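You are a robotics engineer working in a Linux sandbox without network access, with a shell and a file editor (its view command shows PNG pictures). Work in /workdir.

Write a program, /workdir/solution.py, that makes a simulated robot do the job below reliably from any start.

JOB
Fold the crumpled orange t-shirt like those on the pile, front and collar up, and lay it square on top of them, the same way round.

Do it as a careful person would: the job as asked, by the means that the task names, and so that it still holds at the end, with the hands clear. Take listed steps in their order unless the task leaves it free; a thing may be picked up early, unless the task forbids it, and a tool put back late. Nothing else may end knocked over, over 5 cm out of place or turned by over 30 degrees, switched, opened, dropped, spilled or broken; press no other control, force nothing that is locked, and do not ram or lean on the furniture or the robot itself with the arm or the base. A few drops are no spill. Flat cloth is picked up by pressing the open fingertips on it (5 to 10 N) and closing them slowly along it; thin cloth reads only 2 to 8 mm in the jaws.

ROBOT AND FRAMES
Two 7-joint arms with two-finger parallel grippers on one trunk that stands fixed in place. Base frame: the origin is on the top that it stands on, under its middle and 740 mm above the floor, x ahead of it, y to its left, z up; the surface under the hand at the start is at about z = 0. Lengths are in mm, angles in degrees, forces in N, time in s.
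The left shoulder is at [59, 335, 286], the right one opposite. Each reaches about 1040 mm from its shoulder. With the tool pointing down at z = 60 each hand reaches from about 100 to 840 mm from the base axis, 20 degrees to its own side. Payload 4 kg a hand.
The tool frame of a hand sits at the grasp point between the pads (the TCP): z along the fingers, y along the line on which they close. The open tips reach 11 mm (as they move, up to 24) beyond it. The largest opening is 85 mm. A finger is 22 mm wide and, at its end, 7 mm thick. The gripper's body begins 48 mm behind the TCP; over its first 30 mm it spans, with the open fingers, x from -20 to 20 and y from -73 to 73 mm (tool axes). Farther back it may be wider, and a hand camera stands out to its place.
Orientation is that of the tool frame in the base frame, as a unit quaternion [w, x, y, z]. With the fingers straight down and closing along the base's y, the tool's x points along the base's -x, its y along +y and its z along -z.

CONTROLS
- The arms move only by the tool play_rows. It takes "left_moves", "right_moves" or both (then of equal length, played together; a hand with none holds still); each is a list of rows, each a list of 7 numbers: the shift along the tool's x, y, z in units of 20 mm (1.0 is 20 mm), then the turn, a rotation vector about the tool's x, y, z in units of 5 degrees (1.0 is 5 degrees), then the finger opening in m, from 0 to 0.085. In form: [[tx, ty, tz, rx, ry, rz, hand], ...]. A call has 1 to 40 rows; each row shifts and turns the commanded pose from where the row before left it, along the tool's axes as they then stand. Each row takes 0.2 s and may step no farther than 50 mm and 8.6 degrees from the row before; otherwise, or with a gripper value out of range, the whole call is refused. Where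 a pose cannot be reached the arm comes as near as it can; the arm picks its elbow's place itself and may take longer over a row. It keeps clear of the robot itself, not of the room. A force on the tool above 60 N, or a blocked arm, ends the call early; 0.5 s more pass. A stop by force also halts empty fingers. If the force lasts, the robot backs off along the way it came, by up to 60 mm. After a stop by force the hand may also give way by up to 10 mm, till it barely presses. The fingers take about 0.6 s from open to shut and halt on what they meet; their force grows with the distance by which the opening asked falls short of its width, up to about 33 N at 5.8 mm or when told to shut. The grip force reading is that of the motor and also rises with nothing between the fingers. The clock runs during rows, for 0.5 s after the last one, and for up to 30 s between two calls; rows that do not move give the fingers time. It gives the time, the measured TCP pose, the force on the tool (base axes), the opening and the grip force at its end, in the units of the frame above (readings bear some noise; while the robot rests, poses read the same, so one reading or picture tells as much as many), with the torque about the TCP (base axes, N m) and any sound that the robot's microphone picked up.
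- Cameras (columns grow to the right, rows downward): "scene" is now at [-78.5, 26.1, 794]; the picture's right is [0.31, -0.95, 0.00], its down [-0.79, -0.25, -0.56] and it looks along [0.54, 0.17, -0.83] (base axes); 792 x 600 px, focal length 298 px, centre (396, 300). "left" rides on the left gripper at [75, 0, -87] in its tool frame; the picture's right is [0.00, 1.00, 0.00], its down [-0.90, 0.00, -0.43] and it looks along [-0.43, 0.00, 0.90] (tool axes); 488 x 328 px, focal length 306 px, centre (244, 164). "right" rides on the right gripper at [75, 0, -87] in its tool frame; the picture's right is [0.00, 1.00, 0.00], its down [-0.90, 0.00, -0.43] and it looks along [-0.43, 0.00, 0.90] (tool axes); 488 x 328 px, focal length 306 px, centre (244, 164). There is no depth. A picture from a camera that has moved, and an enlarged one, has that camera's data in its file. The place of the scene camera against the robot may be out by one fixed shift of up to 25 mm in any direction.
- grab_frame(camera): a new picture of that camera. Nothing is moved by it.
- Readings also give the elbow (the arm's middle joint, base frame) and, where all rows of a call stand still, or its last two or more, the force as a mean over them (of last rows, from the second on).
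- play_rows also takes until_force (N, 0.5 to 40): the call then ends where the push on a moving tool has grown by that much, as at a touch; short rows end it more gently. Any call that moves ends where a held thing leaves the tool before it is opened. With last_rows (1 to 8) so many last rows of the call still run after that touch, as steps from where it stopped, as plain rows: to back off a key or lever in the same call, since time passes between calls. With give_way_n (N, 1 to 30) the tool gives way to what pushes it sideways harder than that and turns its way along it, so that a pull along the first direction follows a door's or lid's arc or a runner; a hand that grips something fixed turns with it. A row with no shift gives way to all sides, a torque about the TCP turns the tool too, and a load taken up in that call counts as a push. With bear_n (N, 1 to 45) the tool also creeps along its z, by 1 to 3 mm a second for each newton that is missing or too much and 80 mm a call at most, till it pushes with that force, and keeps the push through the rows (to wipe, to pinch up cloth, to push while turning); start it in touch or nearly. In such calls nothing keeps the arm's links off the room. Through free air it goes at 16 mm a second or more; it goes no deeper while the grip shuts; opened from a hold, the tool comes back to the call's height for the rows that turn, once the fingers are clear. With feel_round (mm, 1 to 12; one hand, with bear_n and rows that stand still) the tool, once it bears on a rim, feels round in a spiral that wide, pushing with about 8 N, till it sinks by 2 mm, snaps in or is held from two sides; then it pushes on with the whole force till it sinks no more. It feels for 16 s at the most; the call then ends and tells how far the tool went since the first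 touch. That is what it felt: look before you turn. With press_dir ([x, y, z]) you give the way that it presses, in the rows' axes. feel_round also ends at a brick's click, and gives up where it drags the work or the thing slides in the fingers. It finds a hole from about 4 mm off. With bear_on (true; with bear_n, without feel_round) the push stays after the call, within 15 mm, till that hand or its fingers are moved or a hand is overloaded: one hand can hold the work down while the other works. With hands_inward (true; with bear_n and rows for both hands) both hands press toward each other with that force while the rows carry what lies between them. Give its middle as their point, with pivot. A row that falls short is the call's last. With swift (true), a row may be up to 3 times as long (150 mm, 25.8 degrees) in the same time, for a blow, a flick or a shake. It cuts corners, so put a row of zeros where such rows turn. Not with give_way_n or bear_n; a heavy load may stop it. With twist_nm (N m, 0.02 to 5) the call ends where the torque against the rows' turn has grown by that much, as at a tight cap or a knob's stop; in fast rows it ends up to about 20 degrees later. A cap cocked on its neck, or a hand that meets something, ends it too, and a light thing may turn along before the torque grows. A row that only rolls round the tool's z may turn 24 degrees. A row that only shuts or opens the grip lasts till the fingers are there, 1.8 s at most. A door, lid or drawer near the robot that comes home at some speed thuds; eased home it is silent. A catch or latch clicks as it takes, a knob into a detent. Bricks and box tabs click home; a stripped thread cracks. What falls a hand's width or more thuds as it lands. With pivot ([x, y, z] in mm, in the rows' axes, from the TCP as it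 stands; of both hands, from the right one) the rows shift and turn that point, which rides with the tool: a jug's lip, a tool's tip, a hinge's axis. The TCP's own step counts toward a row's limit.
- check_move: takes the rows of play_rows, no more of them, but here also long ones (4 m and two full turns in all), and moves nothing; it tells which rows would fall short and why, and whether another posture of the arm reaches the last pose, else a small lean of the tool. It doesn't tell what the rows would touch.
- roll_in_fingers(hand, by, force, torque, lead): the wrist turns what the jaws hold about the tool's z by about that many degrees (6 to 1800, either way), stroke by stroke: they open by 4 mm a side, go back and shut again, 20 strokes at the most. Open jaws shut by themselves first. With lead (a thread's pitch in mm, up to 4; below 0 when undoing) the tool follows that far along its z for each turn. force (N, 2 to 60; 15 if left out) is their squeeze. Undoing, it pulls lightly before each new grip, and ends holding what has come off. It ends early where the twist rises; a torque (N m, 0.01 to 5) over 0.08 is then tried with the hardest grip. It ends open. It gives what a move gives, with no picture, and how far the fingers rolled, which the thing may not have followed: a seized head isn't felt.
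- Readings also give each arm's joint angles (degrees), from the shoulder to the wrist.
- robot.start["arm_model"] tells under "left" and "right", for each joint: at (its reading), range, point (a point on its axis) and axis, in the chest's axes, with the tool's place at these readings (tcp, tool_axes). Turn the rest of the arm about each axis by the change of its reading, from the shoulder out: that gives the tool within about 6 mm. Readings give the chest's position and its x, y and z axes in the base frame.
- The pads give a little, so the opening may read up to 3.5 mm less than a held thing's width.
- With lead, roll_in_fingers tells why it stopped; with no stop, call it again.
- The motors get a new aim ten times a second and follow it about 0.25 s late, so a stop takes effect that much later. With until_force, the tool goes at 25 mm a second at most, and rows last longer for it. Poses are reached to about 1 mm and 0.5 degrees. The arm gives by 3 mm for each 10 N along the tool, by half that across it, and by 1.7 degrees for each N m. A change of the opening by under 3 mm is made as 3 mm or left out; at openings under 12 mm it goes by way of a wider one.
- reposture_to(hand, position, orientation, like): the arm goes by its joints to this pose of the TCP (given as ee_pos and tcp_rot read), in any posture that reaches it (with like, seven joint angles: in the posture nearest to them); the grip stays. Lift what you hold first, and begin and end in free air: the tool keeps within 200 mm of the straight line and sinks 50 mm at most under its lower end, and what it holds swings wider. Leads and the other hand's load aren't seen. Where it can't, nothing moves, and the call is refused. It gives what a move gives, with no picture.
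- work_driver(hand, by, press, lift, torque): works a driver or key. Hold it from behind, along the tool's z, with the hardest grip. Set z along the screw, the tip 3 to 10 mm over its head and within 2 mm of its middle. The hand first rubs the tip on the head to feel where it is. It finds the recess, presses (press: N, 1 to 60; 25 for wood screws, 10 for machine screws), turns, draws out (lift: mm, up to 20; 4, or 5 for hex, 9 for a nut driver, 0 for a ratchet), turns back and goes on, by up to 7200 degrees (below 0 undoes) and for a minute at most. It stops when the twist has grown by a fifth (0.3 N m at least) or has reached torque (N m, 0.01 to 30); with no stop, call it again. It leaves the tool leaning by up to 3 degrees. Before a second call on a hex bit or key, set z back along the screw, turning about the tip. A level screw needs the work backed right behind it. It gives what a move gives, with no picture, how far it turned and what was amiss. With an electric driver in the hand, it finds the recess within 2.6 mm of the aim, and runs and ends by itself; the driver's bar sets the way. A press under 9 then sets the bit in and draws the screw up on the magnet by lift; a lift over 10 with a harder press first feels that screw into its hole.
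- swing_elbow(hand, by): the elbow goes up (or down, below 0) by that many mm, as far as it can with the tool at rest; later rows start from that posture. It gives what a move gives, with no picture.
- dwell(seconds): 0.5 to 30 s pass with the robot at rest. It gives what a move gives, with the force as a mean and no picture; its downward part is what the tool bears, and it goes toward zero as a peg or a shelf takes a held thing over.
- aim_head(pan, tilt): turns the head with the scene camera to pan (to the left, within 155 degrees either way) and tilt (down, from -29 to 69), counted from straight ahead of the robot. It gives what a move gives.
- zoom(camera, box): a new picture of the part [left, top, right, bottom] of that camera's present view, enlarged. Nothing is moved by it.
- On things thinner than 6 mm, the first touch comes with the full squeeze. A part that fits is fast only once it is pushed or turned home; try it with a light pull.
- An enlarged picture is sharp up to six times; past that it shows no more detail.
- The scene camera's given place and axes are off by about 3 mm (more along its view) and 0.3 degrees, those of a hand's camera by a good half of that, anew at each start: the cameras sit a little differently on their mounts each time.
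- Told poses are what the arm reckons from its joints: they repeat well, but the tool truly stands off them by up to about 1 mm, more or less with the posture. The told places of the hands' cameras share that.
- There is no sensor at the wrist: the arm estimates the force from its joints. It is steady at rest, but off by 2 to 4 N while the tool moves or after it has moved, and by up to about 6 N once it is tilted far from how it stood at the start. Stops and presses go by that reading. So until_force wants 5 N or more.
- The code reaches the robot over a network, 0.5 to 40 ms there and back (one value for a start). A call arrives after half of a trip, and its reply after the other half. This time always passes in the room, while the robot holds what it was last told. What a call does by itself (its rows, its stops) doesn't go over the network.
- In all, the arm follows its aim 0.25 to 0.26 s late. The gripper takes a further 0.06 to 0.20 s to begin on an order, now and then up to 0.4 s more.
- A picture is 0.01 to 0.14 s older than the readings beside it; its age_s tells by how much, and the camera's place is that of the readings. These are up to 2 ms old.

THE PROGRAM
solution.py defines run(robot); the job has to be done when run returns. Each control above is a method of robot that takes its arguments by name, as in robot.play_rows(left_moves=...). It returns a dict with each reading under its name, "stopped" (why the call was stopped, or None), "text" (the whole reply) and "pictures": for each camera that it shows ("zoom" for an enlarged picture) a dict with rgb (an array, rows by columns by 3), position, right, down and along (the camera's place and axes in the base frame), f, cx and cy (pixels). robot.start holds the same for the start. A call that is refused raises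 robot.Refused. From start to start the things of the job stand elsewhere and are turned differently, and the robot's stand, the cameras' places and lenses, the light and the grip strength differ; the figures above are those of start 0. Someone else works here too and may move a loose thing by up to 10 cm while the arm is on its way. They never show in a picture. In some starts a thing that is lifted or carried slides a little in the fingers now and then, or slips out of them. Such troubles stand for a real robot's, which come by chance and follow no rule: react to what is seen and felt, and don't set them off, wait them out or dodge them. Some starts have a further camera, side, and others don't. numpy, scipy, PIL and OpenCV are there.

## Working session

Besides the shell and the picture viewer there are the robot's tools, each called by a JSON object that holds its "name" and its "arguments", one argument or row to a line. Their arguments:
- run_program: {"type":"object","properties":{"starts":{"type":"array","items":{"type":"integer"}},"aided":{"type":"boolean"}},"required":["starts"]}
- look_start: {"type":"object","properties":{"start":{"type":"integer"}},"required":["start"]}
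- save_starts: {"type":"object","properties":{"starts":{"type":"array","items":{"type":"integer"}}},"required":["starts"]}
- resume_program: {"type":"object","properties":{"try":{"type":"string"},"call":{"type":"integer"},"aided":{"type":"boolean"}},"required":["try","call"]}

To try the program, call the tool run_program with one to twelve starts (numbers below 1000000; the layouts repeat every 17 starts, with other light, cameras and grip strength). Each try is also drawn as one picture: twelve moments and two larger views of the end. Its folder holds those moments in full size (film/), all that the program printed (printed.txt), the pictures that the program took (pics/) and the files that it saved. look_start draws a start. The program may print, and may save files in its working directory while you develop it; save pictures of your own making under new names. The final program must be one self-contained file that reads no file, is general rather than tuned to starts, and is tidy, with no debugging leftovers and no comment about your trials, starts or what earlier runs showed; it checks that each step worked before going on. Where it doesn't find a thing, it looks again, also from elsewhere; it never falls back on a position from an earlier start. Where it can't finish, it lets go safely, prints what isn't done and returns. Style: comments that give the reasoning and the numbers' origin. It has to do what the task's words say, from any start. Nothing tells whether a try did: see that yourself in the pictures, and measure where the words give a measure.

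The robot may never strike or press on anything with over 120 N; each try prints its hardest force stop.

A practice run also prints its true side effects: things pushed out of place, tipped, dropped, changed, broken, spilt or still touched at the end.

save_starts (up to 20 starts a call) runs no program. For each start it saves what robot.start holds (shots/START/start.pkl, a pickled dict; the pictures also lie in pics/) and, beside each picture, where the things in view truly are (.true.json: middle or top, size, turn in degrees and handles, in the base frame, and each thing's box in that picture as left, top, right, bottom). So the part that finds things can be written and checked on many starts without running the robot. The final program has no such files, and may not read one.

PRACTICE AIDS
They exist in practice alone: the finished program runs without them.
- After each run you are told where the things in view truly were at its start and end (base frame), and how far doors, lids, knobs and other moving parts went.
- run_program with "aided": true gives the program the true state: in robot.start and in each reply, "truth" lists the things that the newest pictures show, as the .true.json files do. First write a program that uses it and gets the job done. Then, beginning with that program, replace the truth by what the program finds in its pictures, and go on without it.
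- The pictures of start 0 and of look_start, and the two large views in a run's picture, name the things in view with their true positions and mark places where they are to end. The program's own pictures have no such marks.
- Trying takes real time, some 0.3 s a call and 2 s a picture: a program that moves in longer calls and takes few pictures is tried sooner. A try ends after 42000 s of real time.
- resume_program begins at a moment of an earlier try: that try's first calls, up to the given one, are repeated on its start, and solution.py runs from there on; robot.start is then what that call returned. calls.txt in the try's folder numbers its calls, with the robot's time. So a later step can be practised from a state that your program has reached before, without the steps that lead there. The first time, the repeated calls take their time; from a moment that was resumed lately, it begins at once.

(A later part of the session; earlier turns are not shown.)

{"name": "run_program", "arguments": {
  "starts": [0,3,6,14,21,29,2,9,19,5],
  "aided": true
}}

```text
start 0: the program ran to its end; ended at 173 s after 109 calls; force stops 0; side effects: none; picture: runs/019_start0/film.png
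truly, at the start (base frame, mm): small t-shirt middle [428.0, 216.0, 24.0], its own corners (two of the hem, then the upper outer ends) [[401.0, 156.0, 1.0], [504.0, 195.0, 1.0], [391.0, 270.0, 1.0], [475.0, 189.0, 11.0]], the middle of its top edge [387.0, 221.0, 2.0], 22% lying open; folded small t-shirt middle [655.0, 484.0, 31.0], turned 46.0 degrees; folded small t-shirt middle [661.0, 489.0, 10.0], turned 44.0 degrees
truly, at the end (base frame, mm): small t-shirt middle [303.0, 172.0, 5.0], its own corners (two of the hem, then the upper outer ends) [[243.0, -96.0, 7.0], [48.0, 129.0, 9.0], [249.0, 401.0, 9.0], [501.0, 145.0, 23.0]], the middle of its top edge [452.0, 308.0, 4.0], 93% lying open

start 3: the program ran to its end; ended at 353 s after 178 calls; force stops 0; side effects: none; picture: runs/019_start3/film.png
truly, at the start (base frame, mm): small t-shirt middle [387.0, 250.0, 24.0], its own corners (two of the hem, then the upper outer ends) [[331.0, 215.0, 1.0], [438.0, 190.0, 1.0], [387.0, 316.0, 1.0], [410.0, 201.0, 11.0]], the middle of its top edge [356.0, 277.0, 2.0], 22% lying open; folded small t-shirt middle [655.0, 484.0, 31.0], turned 46.0 degrees; folded small t-shirt middle [661.0, 489.0, 10.0], turned 44.0 degrees
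truly, at the end (base frame, mm): small t-shirt middle [318.0, 285.0, 12.0], its own corners (two of the hem, then the upper outer ends) [[234.0, 211.0, 7.0], [149.0, 139.0, 2.0], [452.0, 105.0, 9.0], [319.0, 514.0, 34.0]], the middle of its top edge [423.0, 310.0, 3.0], 56% lying open; folded small t-shirt middle [655.0, 484.0, 31.0], turned 46.0 degrees; folded small t-shirt middle [661.0, 489.0, 10.0], turned 44.0 degrees; shallow wash basket middle [-211.0, 83.0, 28.0], turned 53.0 degrees

start 6: the program ran to its end; ended at 376 s after 205 calls; force stops 0; side effects: none; picture: runs/019_start6/film.png
truly, at the start (base frame, mm): small t-shirt middle [343.0, 235.0, 24.0], its own corners (two of the hem, then the upper outer ends) [[301.0, 184.0, 1.0], [410.0, 194.0, 1.0], [322.0, 297.0, 1.0], [380.0, 196.0, 11.0]], the middle of its top edge [305.0, 251.0, 2.0], 22% lying open; folded small t-shirt middle [655.0, 484.0, 31.0], turned 46.0 degrees; folded small t-shirt middle [661.0, 489.0, 10.0], turned 44.0 degrees
truly, at the end (base frame, mm): small t-shirt middle [261.0, 111.0, 10.0], its own corners (two of the hem, then the upper outer ends) [[255.0, -34.0, 2.0], [68.0, 128.0, 21.0], [286.0, 346.0, 8.0], [314.0, 87.0, 1.0]], the middle of its top edge [449.0, 146.0, 16.0], 61% lying open; shallow wash basket middle [-211.0, 83.0, 28.0], turned 53.0 degrees

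start 14: the program ran to its end; ended at 179 s after 103 calls; force stops 0; side effects: none; picture: runs/019_start14/film.png
truly, at the start (base frame, mm): small t-shirt middle [336.0, 188.0, 24.0], its own corners (two of the hem, then the upper outer ends) [[310.0, 127.0, 1.0], [412.0, 168.0, 1.0], [298.0, 241.0, 1.0], [383.0, 161.0, 11.0]], the middle of its top edge [295.0, 192.0, 2.0], 22% lying open; folded small t-shirt middle [619.0, 448.0, 31.0], turned 46.0 degrees; folded small t-shirt middle [626.0, 454.0, 10.0], turned 44.0 degrees
truly, at the end (base frame, mm): small t-shirt middle [291.0, 261.0, 7.0], its own corners (two of the hem, then the upper outer ends) [[529.0, 279.0, 3.0], [367.0, 25.0, 12.0], [88.0, 110.0, 6.0], [335.0, 517.0, 13.0]], the middle of its top edge [302.0, 263.0, 6.0], 69% lying open; folded small t-shirt middle [619.0, 448.0, 31.0], turned 46.0 degrees

start 21: the program ran to its end; ended at 223 s after 125 calls; force stops 0; side effects: none; picture: runs/019_start21/film.png
truly, at the start (base frame, mm): small t-shirt middle [411.0, 237.0, 24.0], its own corners (two of the hem, then the upper outer ends) [[374.0, 181.0, 1.0], [482.0, 203.0, 1.0], [384.0, 296.0, 1.0], [452.0, 201.0, 11.0]], the middle of its top edge [372.0, 248.0, 2.0], 22% lying open; folded small t-shirt middle [655.0, 484.0, 31.0], turned 46.0 degrees; folded small t-shirt middle [661.0, 489.0, 10.0], turned 44.0 degrees
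truly, at the end (base frame, mm): small t-shirt middle [314.0, 145.0, 4.0], its own corners (two of the hem, then the upper outer ends) [[43.0, 137.0, 8.0], [227.0, -94.0, 11.0], [520.0, 31.0, 17.0], [284.0, 394.0, 6.0]], the middle of its top edge [465.0, 258.0, 5.0], 93% lying open

start 29: the program ran to its end; ended at 127 s after 88 calls; force stops 0; side effects: none; picture: runs/019_start29/film.png
truly, at the start (base frame, mm): small t-shirt middle [377.0, 169.0, 24.0], its own corners (two of the hem, then the upper outer ends) [[329.0, 124.0, 1.0], [438.0, 119.0, 1.0], [365.0, 233.0, 1.0], [409.0, 125.0, 11.0]], the middle of its top edge [342.0, 189.0, 2.0], 22% lying open; folded small t-shirt middle [655.0, 484.0, 31.0], turned 46.0 degrees; folded small t-shirt middle [661.0, 489.0, 10.0], turned 44.0 degrees
truly, at the end (base frame, mm): small t-shirt middle [343.0, 186.0, 14.0], its own corners (two of the hem, then the upper outer ends) [[516.0, 322.0, 3.0], [333.0, 202.0, 3.0], [148.0, 49.0, 1.0], [504.0, 266.0, 3.0]], the middle of its top edge [313.0, 100.0, 11.0], 37% lying open

start 2: the program ran to its end; ended at 398 s after 195 calls; force stops 0; side effects: none; picture: runs/019_start2/film.png
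truly, at the start (base frame, mm): small t-shirt middle [160.0, -136.0, 24.0], its own corners (two of the hem, then the upper outer ends) [[168.0, -70.0, 1.0], [81.0, -137.0, 1.0], [210.0, -177.0, 1.0], [107.0, -122.0, 11.0]], the middle of its top edge [200.0, -129.0, 2.0], 22% lying open
truly, at the end (base frame, mm): small t-shirt middle [483.0, -346.0, 21.0], its own corners (two of the hem, then the upper outer ends) [[430.0, -465.0, 5.0], [448.0, -508.0, 16.0], [488.0, -226.0, 22.0], [484.0, -288.0, 1.0]], the middle of its top edge [446.0, -264.0, 8.0], 28% lying open; folded small t-shirt middle [129.0, -555.0, 31.0], turned -89.0 degrees; shallow wash basket middle [458.0, 341.0, 28.0], turned -82.0 degrees; folded small t-shirt middle [128.0, -563.0, 10.0], turned -91.0 degrees

start 9: the program ran to its end; ended at 364 s after 180 calls; force stops 0; side effects: none; picture: runs/019_start9/film.png
truly, at the start (base frame, mm): small t-shirt middle [139.0, -98.0, 24.0], its own corners (two of the hem, then the upper outer ends) [[134.0, -32.0, 1.0], [62.0, -115.0, 1.0], [197.0, -128.0, 1.0], [85.0, -96.0, 11.0]], the middle of its top edge [177.0, -83.0, 2.0], 22% lying open
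truly, at the end (base frame, mm): small t-shirt middle [394.0, -464.0, 15.0], its own corners (two of the hem, then the upper outer ends) [[349.0, -317.0, 1.0], [394.0, -475.0, 2.0], [427.0, -438.0, 25.0], [388.0, -312.0, 6.0]], the middle of its top edge [466.0, -520.0, 7.0], 31% lying open; folded small t-shirt middle [79.0, -505.0, 31.0], turned -89.0 degrees; folded small t-shirt middle [78.0, -513.0, 10.0], turned -91.0 degrees

start 19: the program ran to its end; ended at 404 s after 205 calls; force stops 0; side effects: none; picture: runs/019_start19/film.png
truly, at the start (base frame, mm): 
truly, at the end (base frame, mm): small t-shirt middle [360.0, -106.0, 5.0], its own corners (two of the hem, then the upper outer ends) [[289.0, 158.0, 5.0], [583.0, 50.0, 4.0], [486.0, -246.0, 1.0], [178.0, -160.0, 1.0]], the middle of its top edge [287.0, -288.0, 2.0], 91% lying open; shallow wash basket middle [458.0, 340.0, 28.0], turned -82.0 degrees

start 5: the program ran to its end; ended at 352 s after 179 calls; force stops 0; side effects: none; picture: runs/019_start5/film.png
truly, at the start (base frame, mm): small t-shirt middle [361.0, 213.0, 24.0], its own corners (two of the hem, then the upper outer ends) [[331.0, 154.0, 1.0], [435.0, 187.0, 1.0], [327.0, 269.0, 1.0], [406.0, 183.0, 11.0]], the middle of its top edge [321.0, 220.0, 2.0], 22% lying open; folded small t-shirt middle [655.0, 484.0, 31.0], turned 46.0 degrees; folded small t-shirt middle [661.0, 489.0, 10.0], turned 44.0 degrees
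truly, at the end (base frame, mm): small t-shirt middle [324.0, 332.0, 9.0], its own corners (two of the hem, then the upper outer ends) [[556.0, 392.0, 2.0], [338.0, 501.0, 30.0], [226.0, 172.0, 5.0], [366.0, 472.0, 17.0]], the middle of its top edge [275.0, 234.0, 10.0], 46% lying open
```

```bash
cd /workdir; cat > dev/sum.sh <<'E'
#!/bin/bash
for d in /workdir/runs/$1_start*; do echo "#### $d"; grep -v -E "^#|^   (aim|thing)|^== step" $d/log.txt | sed 's/np.float64//g; s/array//g' | cut -c1-${2:-170} | uniq -c | sed 's/^ *1 //'; tail -1 $d/log.txt | cut -c1-60; done
E
chmod +x dev/sum.sh; dev/sum.sh 019 130 | head -330
```

```text
#### /workdir/runs/019_start0
pile {'frame': ([654., 483.,  47.]), 'size': ([181., 221.]), 'top': 36.0} layout {'side': 1, 'shift': ([0., 0.]), 'flat': ([140., 
-- do ['drag', 'drag_heap', 'unfold'] rating 0.1 {'step': 42, 'hang': 1}
-- do ['drag', 'unfold'] rating 1.1 {'step': 42, 'hang': 1}
-- do ['spread', 'unfold'] rating 0.2 {'hang': 1, 'span': 380}
hem (([479., 190.,  61.]), (148.54990797228925)) [491. 192.  59.] 166.14734 False
-- do ['lay_flat'] rating 3.1 {'step': 30, 'hang': 1, 'span': 296}
trouble: a move ended early: stopped in row 10 (left hand): the arm was blocked (forearm on something outside); the commanded pose
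     11 trouble: a move ended early: stopped in row 1 (left hand): the arm was blocked (forearm on something outside); the commanded pose 
Not done: the shirt is not folded and on the pile.
Not done: the shirt is not folded and on the pile.
#### /workdir/runs/019_start14
pile {'frame': ([616., 445.,  47.]), 'size': ([180., 218.]), 'top': 42.0} layout {'side': 1, 'shift': ([0., 0.]), 'flat': ([140., 
-- do ['drag', 'drag_heap', 'unfold'] rating 0.1 {'step': 42, 'hang': 1}
-- do ['drag', 'unfold'] rating 0.1 {'step': 42, 'hang': 1}
-- do ['spread', 'unfold'] rating 0.5 {'hang': 1, 'span': 380}
-- do ['spread', 'unfold'] rating 0.3 {'hang': 1, 'span': 470}
trouble: a move ended early: stopped in row 9 (left hand): the arm was blocked (upper arm on something outside); the commanded pos
     11 trouble: a move ended early: stopped in row 2 (left hand): the arm was blocked (upper arm on something outside); the commanded pos
Not done: the shirt is not folded and on the pile.
Not done: the shirt is not folded and on the pile.
#### /workdir/runs/019_start19
pile {'frame': ([ 124., -554.,  -89.]), 'size': ([183., 222.]), 'top': 34.0} layout {'side': -1, 'shift': ([  0., 120.]), 'flat': 
-- do ['drag', 'drag_heap', 'unfold'] rating 0.1 {'step': 42, 'hang': 1}
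-- do ['drag', 'unfold'] rating 0.1 {'step': 42, 'hang': 1}
-- do ['spread', 'unfold'] rating 0.7 {'hang': 1, 'span': 380}
-- do ['spread', 'unfold'] rating 1.4 {'hang': 1, 'span': 470}
hem (([ 457., -115.,  123.]), (146.97818268910595)) [ 460. -114.  122.] 118.53413 False
-- do ['lay_flat'] rating 0.5 {'step': 30, 'hang': 1, 'span': 296}
hem (([441., 134., 158.]), (151.348683449056)) [443. 131. 159.] 5.9 True
-- do ['turn_over'] rating 2.8 {'step': 30, 'hang': 1, 'span': 335}
hem (([427.,  93., 167.]), (153.78933415974933)) [427.  99. 166.] 5.9 False
-- do ['lay_flat'] rating 0.5 {'step': 30, 'hang': 1, 'span': 296}
hem (([439., 107., 160.]), (153.620656632269)) [438. 108. 160.] 8.29535 False
-- do ['fold_side'] rating 2.0 {'step': 25}
squared [ 400. -106.  162.] [249. 421.] 26.597784220029723 False
side 1 [435. 106. 160.] 7.0937967 [74. 75. 82. 84. 86. 87. 87. 85. 85. 85. 85. 83.]
-- do ['fold_side', 'fold'] rating 0.1 {'step': 25}
squared [359. -90. 162.] [171. 425.] 14.117810872967084 False
-- do ['halve', 'fold'] rating 0.5 {'step': 32}
trouble: a move ended early: a hand fell short
squared [383.   9. 161.] [195. 214.] 21.20246101725195 True
side 1 [366. 132. 160.] 206.1749 [21. 23. 45. 50. 43. 37. 34. 31. 31. 31. 31. 31.]
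side -1 [485.  86. 158.] 211.66342 [ 19.  24.  28.  39.  41.  45.  39. -11. -11. -11. -11. -11.]
-- do ['drag', 'drag_heap', 'unfold'] rating 0.1 {'step': 42, 'hang': 1}
-- do ['drag', 'unfold'] rating 0.1 {'step': 42, 'hang': 1}
-- do ['spread', 'unfold'] rating 0.6 {'hang': 1, 'span': 380}
      2 -- do ['spread', 'unfold'] rating 1.4 {'hang': 1, 'span': 470}
hem (([ 413., -118.,  128.]), (155.19811912149925)) [ 417. -115.  129.] 126.34342 False
-- do ['lay_flat'] rating 0.5 {'step': 30, 'hang': 1, 'span': 296}
Not done: the shirt is not folded and on the pile.
Not done: the shirt is not folded and on the pile.
#### /workdir/runs/019_start2
pile {'frame': ([ 128., -553.,  -90.]), 'size': ([182., 220.]), 'top': 32.0} layout {'side': -1, 'shift': ([  0., 120.]), 'flat': 
-- do ['drag', 'drag_heap', 'unfold'] rating 0.1 {'step': 42, 'hang': 1}
-- do ['drag', 'unfold'] rating 0.1 {'step': 42, 'hang': 1}
-- do ['spread', 'unfold'] rating 0.6 {'hang': 1, 'span': 380}
-- do ['spread', 'unfold'] rating 1.6 {'hang': 1, 'span': 470}
hem (([ 198.,  -77., -151.]), (144.17299858987184)) [ 176.  -62. -160.] 62.31939 False
-- do ['lay_flat'] rating 0.6 {'step': 30, 'hang': 1, 'span': 296}
hem (([447., 114., 157.]), (151.99224989852073)) [459. 110. 158.] 53.5907 False
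-- do ['lay_flat'] rating 0.5 {'step': 30, 'hang': 1, 'span': 296}
hem (([441., 105., 158.]), (156.98281341594117)) [442. 108. 160.] 52.0907 False
-- do ['lay_flat'] rating 0.6 {'step': 30, 'hang': 1, 'span': 296}
hem (([443., 113., 160.]), (157.15418402171107)) [440. 114. 163.] 61.0 False
-- do ['spread', 'unfold'] rating 1.6 {'hang': 1, 'span': 470}
-- do ['drag', 'drag_heap', 'unfold'] rating 0.1 {'step': 42, 'hang': 1}
-- do ['drag', 'unfold'] rating 0.1 {'step': 42, 'hang': 1}
-- do ['spread', 'unfold'] rating 0.6 {'hang': 1, 'span': 380}
      2 trouble: a move ended early: a hand fell short
-- do ['drag', 'drag_heap', 'unfold'] rating 0.1 {'step': 42, 'hang': 1}
-- do ['drag', 'unfold'] rating 0.1 {'step': 42, 'hang': 1}
-- do ['spread', 'unfold'] rating 1.1 {'hang': 1, 'span': 380}
trouble: a move ended early: a hand fell short
-- do ['drag', 'drag_heap', 'unfold'] rating 0.1 {'step': 42, 'hang': 1}
Not done: the shirt is not folded and on the pile.
Not done: the shirt is not folded and on the pile.
#### /workdir/runs/019_start21
pile {'frame': ([654., 483.,  47.]), 'size': ([181., 221.]), 'top': 36.0} layout {'side': 1, 'shift': ([0., 0.]), 'flat': ([140., 
-- do ['drag', 'drag_heap', 'unfold'] rating 0.1 {'step': 42, 'hang': 1}
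-- do ['drag', 'unfold'] rating 0.8 {'step': 42, 'hang': 1}
-- do ['spread', 'unfold'] rating 0.2 {'hang': 1, 'span': 380}
      2 -- do ['spread', 'unfold'] rating 0.2 {'hang': 1, 'span': 470}
hem (([460., 212.,  61.]), (152.01000660678181)) [467. 210.  62.] 138.94342 False
-- do ['lay_flat'] rating 3.1 {'step': 30, 'hang': 1, 'span': 296}
trouble: a move ended early: stopped in row 7 (left hand): the arm was blocked (forearm on something outside); the commanded pose 
trouble: a move ended early: stopped in row 3 (left hand): the arm was blocked (forearm on something outside); the commanded pose 
      2 trouble: a move ended early: stopped in row 2 (left hand): the arm was blocked (forearm on something outside); the commanded pose 
      6 trouble: a move ended early: stopped in row 2 (left hand): the arm was blocked (upper arm on something outside); the commanded pos
Not done: the shirt is not folded and on the pile.
Not done: the shirt is not folded and on the pile.
#### /workdir/runs/019_start29
pile {'frame': ([655., 478.,  47.]), 'size': ([179., 215.]), 'top': 42.0} layout {'side': 1, 'shift': ([0., 0.]), 'flat': ([140., 
-- do ['drag', 'drag_heap', 'unfold'] rating 0.1 {'step': 42, 'hang': 1}
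-- do ['drag', 'unfold'] rating 0.8 {'step': 42, 'hang': 1}
trouble: a move ended early: stopped in row 13 (left hand): the arm was blocked (upper arm on something outside); the commanded po
      9 trouble: a move ended early: stopped in row 2 (left hand): the arm was blocked (upper arm on something outside); the commanded pos
trouble: a move ended early: stopped in row 3 (left hand): the arm was blocked (upper arm on something outside); the commanded pos
      3 trouble: a move ended early: stopped in row 2 (left hand): the arm was blocked (upper arm on something outside); the commanded pos
Not done: the shirt is not folded and on the pile.
Not done: the shirt is not folded and on the pile.
#### /workdir/runs/019_start3
pile {'frame': ([657., 481.,  48.]), 'size': ([180., 221.]), 'top': 34.0} layout {'side': 1, 'shift': ([0., 0.]), 'flat': ([140., 
-- do ['drag', 'drag_heap', 'unfold'] rating 0.1 {'step': 42, 'hang': 1}
-- do ['drag', 'unfold'] rating 0.9 {'step': 42, 'hang': 1}
-- do ['spread', 'unfold'] rating 0.2 {'hang': 1, 'span': 380}
      2 -- do ['spread', 'unfold'] rating 0.2 {'hang': 1, 'span': 470}
-- do ['drag', 'drag_heap', 'unfold'] rating 0.1 {'step': 42, 'hang': 1}
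-- do ['drag', 'unfold'] rating 0.8 {'step': 42, 'hang': 1}
-- do ['spread', 'unfold'] rating 0.2 {'hang': 1, 'span': 380}
-- do ['spread', 'unfold'] rating 0.2 {'hang': 1, 'span': 470}
trouble: a move ended early: stopped in row 12 (left hand): the arm was blocked (upper arm on something outside); the commanded po
trouble: a move ended early: stopped in row 1 (left hand): the arm was blocked (upper arm on something outside); the commanded pos
-- do ['spread', 'unfold'] rating 0.2 {'hang': 1, 'span': 470}
-- do ['drag', 'drag_heap', 'unfold'] rating 0.1 {'step': 42, 'hang': 1}
-- do ['drag', 'unfold'] rating 0.2 {'step': 42, 'hang': 1}
-- do ['spread', 'unfold'] rating 0.2 {'hang': 1, 'span': 380}
trouble: a move ended early: a hand fell short
while letting go: a move ended early: a hand fell short
trouble: a move ended early: a hand fell short
while letting go: a move ended early: stopped in row 1 (left hand): the arm was blocked (arm near the other arm); the commanded po
Not done: the shirt is not folded and on the pile.
Not done: the shirt is not folded and on the pile.
#### /workdir/runs/019_start5
pile {'frame': ([657., 482.,  47.]), 'size': ([181., 220.]), 'top': 34.0} layout {'side': 1, 'shift': ([0., 0.]), 'flat': ([140., 
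-- do ['drag', 'drag_heap', 'unfold'] rating 0.1 {'step': 42, 'hang': 1}
-- do ['drag', 'unfold'] rating 0.8 {'step': 42, 'hang': 1}
-- do ['spread', 'unfold'] rating 0.2 {'hang': 1, 'span': 380}
-- do ['spread', 'unfold'] rating 0.2 {'hang': 1, 'span': 470}
-- do ['spread', 'unfold'] rating 0.1 {'hang': 1, 'span': 470}
-- do ['drag', 'drag_heap', 'unfold'] rating 0.3 {'step': 42, 'hang': 1}
-- do ['drag', 'unfold'] rating 0.8 {'step': 42, 'hang': 1}
-- do ['spread', 'unfold'] rating 0.2 {'hang': 1, 'span': 380}
-- do ['spread', 'unfold'] rating 0.1 {'hang': 1, 'span': 470}
-- do ['spread', 'unfold'] rating 0.2 {'hang': 1, 'span': 470}
-- do ['drag', 'drag_heap', 'unfold'] rating 0.2 {'step': 42, 'hang': 1}
-- do ['drag', 'unfold'] rating 0.8 {'step': 42, 'hang': 1}
-- do ['spread', 'unfold'] rating 0.2 {'hang': 1, 'span': 380}
-- do ['spread', 'unfold'] rating 0.2 {'hang': 1, 'span': 470}
hem (([450., 451., 155.]), (132.34212113605184)) [472. 437. 152.] 155.80777 False
-- do ['lay_flat'] rating 154.5 {'step': 30, 'hang': 1, 'span': 296}
trouble: the hands cannot reach
hem (([451., 449., 154.]), (132.509190419979)) [471. 437. 152.] 160.20157 False
-- do ['lay_flat'] rating 152.0 {'step': 30, 'hang': 1, 'span': 296}
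trouble: the hands cannot reach
Not done: the shirt is not folded and on the pile.
Not done: the shirt is not folded and on the pile.
#### /workdir/runs/019_start6
pile {'frame': ([655., 479.,  47.]), 'size': ([180., 218.]), 'top': 42.0} layout {'side': 1, 'shift': ([0., 0.]), 'flat': ([140., 
-- do ['drag', 'drag_heap', 'unfold'] rating 0.2 {'step': 42, 'hang': 1}
-- do ['drag', 'unfold'] rating 0.9 {'step': 42, 'hang': 1}
-- do ['spread', 'unfold'] rating 0.2 {'hang': 1, 'span': 380}
trouble: a move ended early: stopped in row 17 (right hand): the held thing left the tool; the commanded pose is now the measured 
-- do ['drag', 'drag_heap', 'unfold'] rating 0.2 {'step': 42, 'hang': 1}
trouble: the shirt is not where it was seen
-- do ['drag', 'drag_heap', 'unfold'] rating 0.2 {'step': 42, 'hang': 1}
-- do ['drag', 'unfold'] rating 0.8 {'step': 42, 'hang': 1}
-- do ['spread', 'unfold'] rating 0.2 {'hang': 1, 'span': 380}
-- do ['spread', 'unfold'] rating 0.1 {'hang': 1, 'span': 470}
-- do ['spread', 'unfold'] rating 0.2 {'hang': 1, 'span': 470}
-- do ['drag', 'drag_heap', 'unfold'] rating 0.2 {'step': 42, 'hang': 1}
trouble: a move was refused: row 1 steps farther than a row can; nothing moved
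-- do ['drag', 'drag_heap', 'unfold'] rating 0.2 {'step': 42, 'hang': 1}
trouble: a hand holds no cloth
-- do ['drag', 'drag_heap', 'unfold'] rating 0.2 {'step': 42, 'hang': 1}
-- do ['drag', 'unfold'] rating 0.4 {'step': 42, 'hang': 1}
-- do ['spread', 'unfold'] rating 0.2 {'hang': 1, 'span': 380}
-- do ['spread', 'unfold'] rating 0.2 {'hang': 1, 'span': 470}
hem (([267., 127., -16.]), (142.52310122609785)) [252. 129. -16.] 69.52559 False
-- do ['lay_flat'] rating 3.3 {'step': 30, 'hang': 1, 'span': 296}
Not done: the shirt is not folded and on the pile.
Not done: the shirt is not folded and on the pile.
#### /workdir/runs/019_start9
pile {'frame': ([  78., -505.,  -88.]), 'size': ([181., 218.]), 'top': 34.0} layout {'side': -1, 'shift': ([  0., 200.]), 'flat': 
-- do ['drag', 'drag_heap', 'unfold'] rating 0.6 {'step': 42, 'hang': 1}
-- do ['drag', 'unfold'] rating 0.7 {'step': 42, 'hang': 1}
-- do ['spread', 'unfold'] rating 0.5 {'hang': 1, 'span': 380}
-- do ['spread', 'unfold'] rating 3.9 {'hang': 1, 'span': 470}
hem (([356., 124., 171.]), (147.9541980410104)) [361. 128. 170.] 125.18683 False
-- do ['lay_flat'] rating 0.7 {'step': 30, 'hang': 1, 'span': 296}
hem (([ 422., -259.,   33.]), (149.96756567911385)) [ 428. -261.   34.] 9.692249 True
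-- do ['turn_over'] rating 2.0 {'step': 30, 'hang': 1, 'span': 335}
hem (([ 434., -254.,   37.]), (144.70988637352022)) [ 438. -253.   37.] 11.3876 False
-- do ['fold_side'] rating 0.7 {'step': 25}
squared [ 278. -109.   36.] [228. 415.] 29.474469188294506 False
side 1 [ 440. -246.   39.] 5.7399993 [64. 67. 72. 74. 74. 75. 76. 74. 73. 74. 74. 74.]
side -1 [ 376. -297.   40.] 24.493328 [76. 75. 75. 74. 73. 73. 73. 71. 69. 61. 50. 38.]
-- do ['drag', 'drag_heap', 'unfold'] rating 0.1 {'step': 42, 'hang': 1}
-- do ['drag', 'unfold'] rating 0.7 {'step': 42, 'hang': 1}
      2 trouble: a move ended early: a hand fell short
-- do ['spread', 'unfold'] rating 0.6 {'hang': 1, 'span': 380}
trouble: a move ended early: a hand fell short
-- do ['drag', 'drag_heap', 'unfold'] rating 0.1 {'step': 42, 'hang': 1}
-- do ['drag', 'unfold'] rating 0.2 {'step': 42, 'hang': 1}
-- do ['spread', 'unfold'] rating 0.5 {'hang': 1, 'span': 380}
trouble: a move ended early: a hand fell short
-- do ['drag', 'drag_heap', 'unfold'] rating 0.1 {'step': 42, 'hang': 1}
Not done: the shirt is not folded and on the pile.
Not done: the shirt is not folded and on the pile.
```

```bash
cd /workdir/runs; for k in 0 14 21 29 3; do echo "### $k"; grep -E "^#[0-9]+ \[" 019_start$k/log.txt | grep -B4 -m1 "blocked" | cut -c1-330; done; echo; for k in 19 2 9 3; do echo "### $k"; grep -v "pic " 019_start$k/log.txt | grep -B2 "fell short" | cut -c1-260; done
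```

```text
### 0
#70 [1200s t=133.2 cpu0.0] carry16  [394,412,448] F[1,2,-1] o2.9 g33 q[-46,7,-38,75,5,100,58] | [558,194,443] F[-1,0,-1] o2.2 g33 q[44,36,-6,41,6,70,82]
#71 [1210s t=134.3 cpu0.0] stretch3  [386,422,449] F[2,0,-3] o2.9 g33 q[-47,6,-37,75,4,100,61] | [565,184,443] F[-2,2,0] o2.2 g33 q[43,36,-7,41,6,70,83]
#72 [1277s t=141.3 cpu0.0] perform20  [66,139,31] F[0,2,0] o2.9 g33 q[68,35,-15,138,7,26,-40] | [256,-78,32] F[2,1,3] o2.2 g33 q[57,35,0,124,11,27,65]
#73 [1289s t=143.2 cpu0.0] release7  [39,116,101] F[0,0,0] o15.8 g0 q[70,24,-20,131,1,43,-41] | [229,-101,100] F[1,0,0] o15.8 g0 q[55,22,-3,127,9,38,65]
#74 [1291s t=146.3 cpu0.1] look_at10 stopped in row 10 (left hand): the arm was blocked (forearm on something outside); the commanded pose is now the measure [168,162,401] F[0,2,-2] o85.3 g0 q[59,-23,-27,112,21,85,-74] | [280,84,488] F[0,0,0] o85.0 g0 q[52,8,0,69,-14,85,54]
### 14
#64 [1122s t=136.1 cpu0.0] carry15  [637,249,423] F[1,0,0] o3.2 g23 q[-4,38,-38,36,26,102,-18] | [404,-73,420] F[-1,1,-2] o2.4 g23 q[61,18,38,67,-11,99,-39]
#65 [1148s t=138.2 cpu0.0] stretch8  [658,279,423] F[0,-1,1] o3.2 g23 q[-4,42,-36,28,27,106,-13] | [382,-100,421] F[2,0,1] o2.4 g23 q[63,13,38,73,-8,97,-40]
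#66 [1206s t=142.9 cpu0.0] perform17  [369,490,37] F[0,0,1] o3.2 g23 q[-48,37,-28,124,38,27,-11] | [98,107,34] F[1,0,2] o2.4 g23 q[88,41,13,107,-27,38,-69]
#67 [1226s t=145.0 cpu0.0] release7  [340,512,107] F[0,4,1] o16.0 g0 q[-62,27,-39,123,28,38,4] | [69,128,105] F[0,1,-1] o15.6 g0 q[94,35,16,101,-23,49,-78]
#68 [1229s t=148.4 cpu0.1] look_at11 stopped in row 9 (left hand): the arm was blocked (upper arm on something outside); the commanded pose is now the measur [294,383,267] F[-1,1,3] o72.4 g0 q[-140,24,-125,127,6,55,42] | [222,160,379] F[0,1,3] o72.0 g0 q[90,20,21,71,0,79,-63]
### 21
#92 [1426s t=187.2 cpu0.0] carry16  [391,414,447] F[2,-1,2] o2.6 g23 q[-38,6,-27,75,3,100,62] | [563,191,441] F[0,2,-3] o3.2 g24 q[44,36,-5,40,5,70,82]
#93 [1435s t=188.2 cpu0.0] stretch2  [386,419,447] F[2,1,1] o2.6 g23 q[-39,5,-27,76,3,100,62] | [568,186,441] F[1,4,0] o3.2 g24 q[44,36,-5,40,5,70,83]
#94 [1482s t=192.9 cpu0.0] perform20  [65,140,33] F[3,0,1] o2.6 g23 q[-68,-43,-128,137,-49,46,30] | [252,-76,33] F[0,4,2] o3.2 g23 q[58,34,1,124,8,28,66]
#95 [1499s t=194.9 cpu0.0] release7  [38,116,102] F[0,1,0] o15.7 g0 q[-54,-33,-119,130,-36,58,11] | [225,-99,102] F[-1,1,-2] o16.3 g0 q[58,22,-1,127,7,38,66]
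#96 [1502s t=198.2 cpu0.1] look_at11 stopped in row 7 (left hand): the arm was blocked (forearm on something outside); the commanded pose is now the measured [102,123,239] F[1,0,2] o57.9 g0 q[9,-26,-50,130,-18,61,-16] | [255,-26,275] F[1,1,1] o58.2 g0 q[52,6,-3,106,-3,63,68]
### 29
#43 [390s t=80.8 cpu0.0] pinch7  [251,520,360] F[1,0,0] o85.2 g0 q[-35,-16,7,111,3,72,-48] | [242,170,29] F[-4,-2,7] o2.9 g32 q[70,48,-1,89,4,43,22]
#44 [446s t=85.3 cpu0.0] carry16  [251,520,360] F[1,0,0] o85.2 g0 q[-35,-16,7,111,3,72,-48] | [526,260,504] F[1,-2,-1] o2.9 g31 q[56,33,5,41,4,61,24]
#45 [502s t=89.7 cpu0.0] perform16  [251,520,360] F[1,0,0] o85.2 g0 q[-35,-16,7,111,3,72,-48] | [152,53,39] F[0,-1,0] o2.9 g31 q[73,36,-4,116,6,28,20]
#46 [522s t=91.7 cpu0.0] release7  [251,520,360] F[1,0,0] o85.2 g0 q[-35,-16,7,111,3,72,-48] | [122,36,110] F[2,-1,1] o15.6 g0 q[77,25,-4,117,3,38,19]
#47 [524s t=94.8 cpu0.1] look_at14 stopped in row 13 (left hand): the arm was blocked (upper arm on something outside); the commanded pose is now the measu [237,221,406] F[1,0,-1] o85.2 g0 q[-5,-38,-36,113,4,75,-44] | [298,120,427] F[0,-1,0] o80.8 g0 q[43,11,-1,84,-33,69,67]
### 3
#117 [1902s t=241.1 cpu0.0] carry16  [651,278,419] F[-2,0,0] o2.0 g30 q[-2,37,-11,35,0,100,-75] | [464,-11,420] F[1,-2,0] o2.4 g30 q[46,26,22,54,-17,98,-46]
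#118 [1937s t=244.7 cpu0.0] stretch15  [687,331,417] F[-2,-2,0] o2.0 g30 q[-5,48,-10,12,0,112,-70] | [427,-65,421] F[3,1,0] o2.4 g30 q[46,16,22,68,-13,94,-43]
#119 [1980s t=249.6 cpu0.0] perform17  [389,527,36] F[0,-1,0] o2.0 g29 q[-36,36,-7,118,8,27,-46] | [126,135,34] F[1,0,-1] o2.4 g30 q[88,42,10,101,-11,37,-88]
#120 [1997s t=252.3 cpu0.0] release7  [361,547,105] F[0,-1,0] o16.0 g0 q[-44,26,-10,117,7,38,-40] | [97,155,103] F[1,-1,-1] o16.3 g0 q[93,37,12,95,-10,49,-93]
#121 [2000s t=256.2 cpu0.1] look_at12 stopped in row 12 (left hand): the arm was blocked (upper arm on something outside); the commanded pose is now the measu [225,218,408] F[-2,1,0] o85.3 g0 q[-14,-45,-34,113,-4,76,-30] | [243,34,413] F[2,0,-1] o84.7 g0 q[101,-7,17,103,31,63,-120]

### 19
#129 [1832s t=252.8 cpu0.0] pinch6  [238,-241,28] F[0,-2,4] o2.4 g33 q[51,76,-64,56,57,84,99] | [371,-284,28] F[-1,-2,8] o3.2 g33 q[140,-49,126,129,56,36,-73]
#130 [1925s t=257.0 cpu0.0] perform17  [320,21,169] F[0,0,2] o2.4 g32 q[5,48,-79,105,50,72,86] | [455,-34,174] F[-2,0,0] o3.2 g33 q[175,-64,89,90,64,90,-105]
trouble: a move ended early: a hand fell short
### 2
#146 [2449s t=308.4 cpu0.0] carry31  [397,79,420] F[1,0,1] o2.4 g7 q[25,13,-32,76,24,91,-54] | [603,-230,419] F[-1,2,-1] o3.7 g21 q[-116,-39,-78,82,-56,76,-92]
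#147 [2473s t=310.2 cpu0.0] perform17  [309,20,296] F[0,1,0] o2.4 g7 q[29,16,-36,94,17,74,-68] | [506,-301,281] F[0,-1,-1] o3.7 g21 q[-126,-39,-89,95,-45,79,-83]
trouble: a move ended early: a hand fell short
--
== step after call 150 things [(array([463., 344.]), 699), (array([ 116., -556.]), 401)]
#151 [2535s t=317.7 cpu0.1] look_at8  [261,-22,480] F[-1,0,-2] o85.3 g0 q[-19,15,-111,85,37,83,-76] | [396,-264,340] F[0,0,1] o85.3 g0 q[-132,-36,-97,82,-31,111,-91]
trouble: a move ended early: a hand fell short
--
-- do ['spread', 'unfold'] rating 1.1 {'hang': 1, 'span': 380}
#180 [2913s t=372.5 cpu0.2] approach25  [268,80,153] F[-1,-1,1] o46.2 g0 q[26,17,-30,122,13,43,-105] | [523,-116,167] F[-1,1,-2] o46.2 g0 q[-120,-55,-99,92,-63,82,-66]
trouble: a move ended early: a hand fell short
### 9
== step after call 122 things [(array([416., 370.]), 698), (array([  58., -505.]), 395)]
#123 [1834s t=265.7 cpu0.1] look_at10  [292,-152,497] F[0,1,4] o85.2 g0 q[47,10,-21,70,5,69,-4] | [386,-428,341] F[-1,0,-1] o85.2 g0 q[-150,-27,-86,96,-39,98,50]
trouble: a move ended early: a hand fell short
--
== step after call 125 things [(array([416., 370.]), 698), (array([  58., -505.]), 395)]
#126 [1836s t=268.8 cpu0.0] look_at1  [291,-154,497] F[0,0,4] o85.2 g0 q[47,10,-21,70,5,69,-3] | [386,-427,341] F[-1,0,-2] o85.2 g0 q[-150,-26,-86,96,-38,98,49]
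trouble: a move ended early: a hand fell short
--
   aim right [ 351. -550.    2.  359.    0.    2.   39.] moved -2
#134 [1844s t=275.0 cpu0.0] pinch4  [373,-100,50] F[0,0,0] o39.2 g0 q[47,47,-10,88,7,46,-16] | [352,-569,58] F[-1,1,1] o39.2 g0 q[-175,-72,-88,116,-73,85,110]
trouble: a move ended early: a hand fell short
--
#165 [2359s t=337.2 cpu0.0] carry23  [179,237,422] F[1,0,0] o2.8 g29 q[11,-23,-13,101,-5,101,39] | [539,167,419] F[-1,1,-2] o2.0 g27 q[-110,-46,-103,44,-55,85,96]
#166 [2390s t=340.2 cpu0.0] perform17  [145,68,228] F[0,0,1] o2.8 g30 q[21,4,-53,120,4,58,-13] | [520,-12,213] F[-1,1,0] o2.0 g27 q[-120,-48,-120,69,-40,83,114]
trouble: a move ended early: a hand fell short
### 3
#171 [2698s t=345.3 cpu0.0] perform17  [365,492,36] F[0,-2,1] o5.1 g3 q[-173,-46,-123,124,-60,45,88] | [154,178,34] F[2,0,0] o2.4 g30 q[85,46,10,92,-10,43,-113]
#172 [2715s t=347.0 cpu0.0] release7  [336,511,71] F[-1,0,-1] o16.0 g0 q[-173,-43,-115,125,-54,49,90] | [125,197,46] F[0,-1,-1] o15.6 g0 q[89,47,10,88,-10,46,-116]
trouble: a move ended early: a hand fell short
--
#174 [2729s t=348.9 cpu0.0] let_go1  [336,511,70] F[-1,0,-1] o39.1 g0 q[-173,-43,-115,125,-55,49,90] | [126,197,45] F[1,-2,0] o39.4 g0 q[89,47,10,88,-10,46,-116]
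#175 [2737s t=350.0 cpu0.0] let_go3  [336,511,102] F[0,-2,-1] o39.1 g0 q[-174,-35,-119,124,-43,47,79] | [125,197,54] F[1,-2,0] o39.4 g0 q[89,46,10,88,-10,47,-116]
while letting go: a move ended early: a hand fell short
== step after call 175 things [(array([665., 484.]), 394), (array([-71., 108.]), 51)]
#176 [2738s t=350.8 cpu0.1] look_at11  [336,511,110] F[0,-2,-1] o39.1 g0 q[-173,-33,-119,123,-40,48,77] | [126,197,55] F[0,-2,0] o39.4 g0 q[89,46,10,88,-10,47,-116]
trouble: a move ended early: a hand fell short
```

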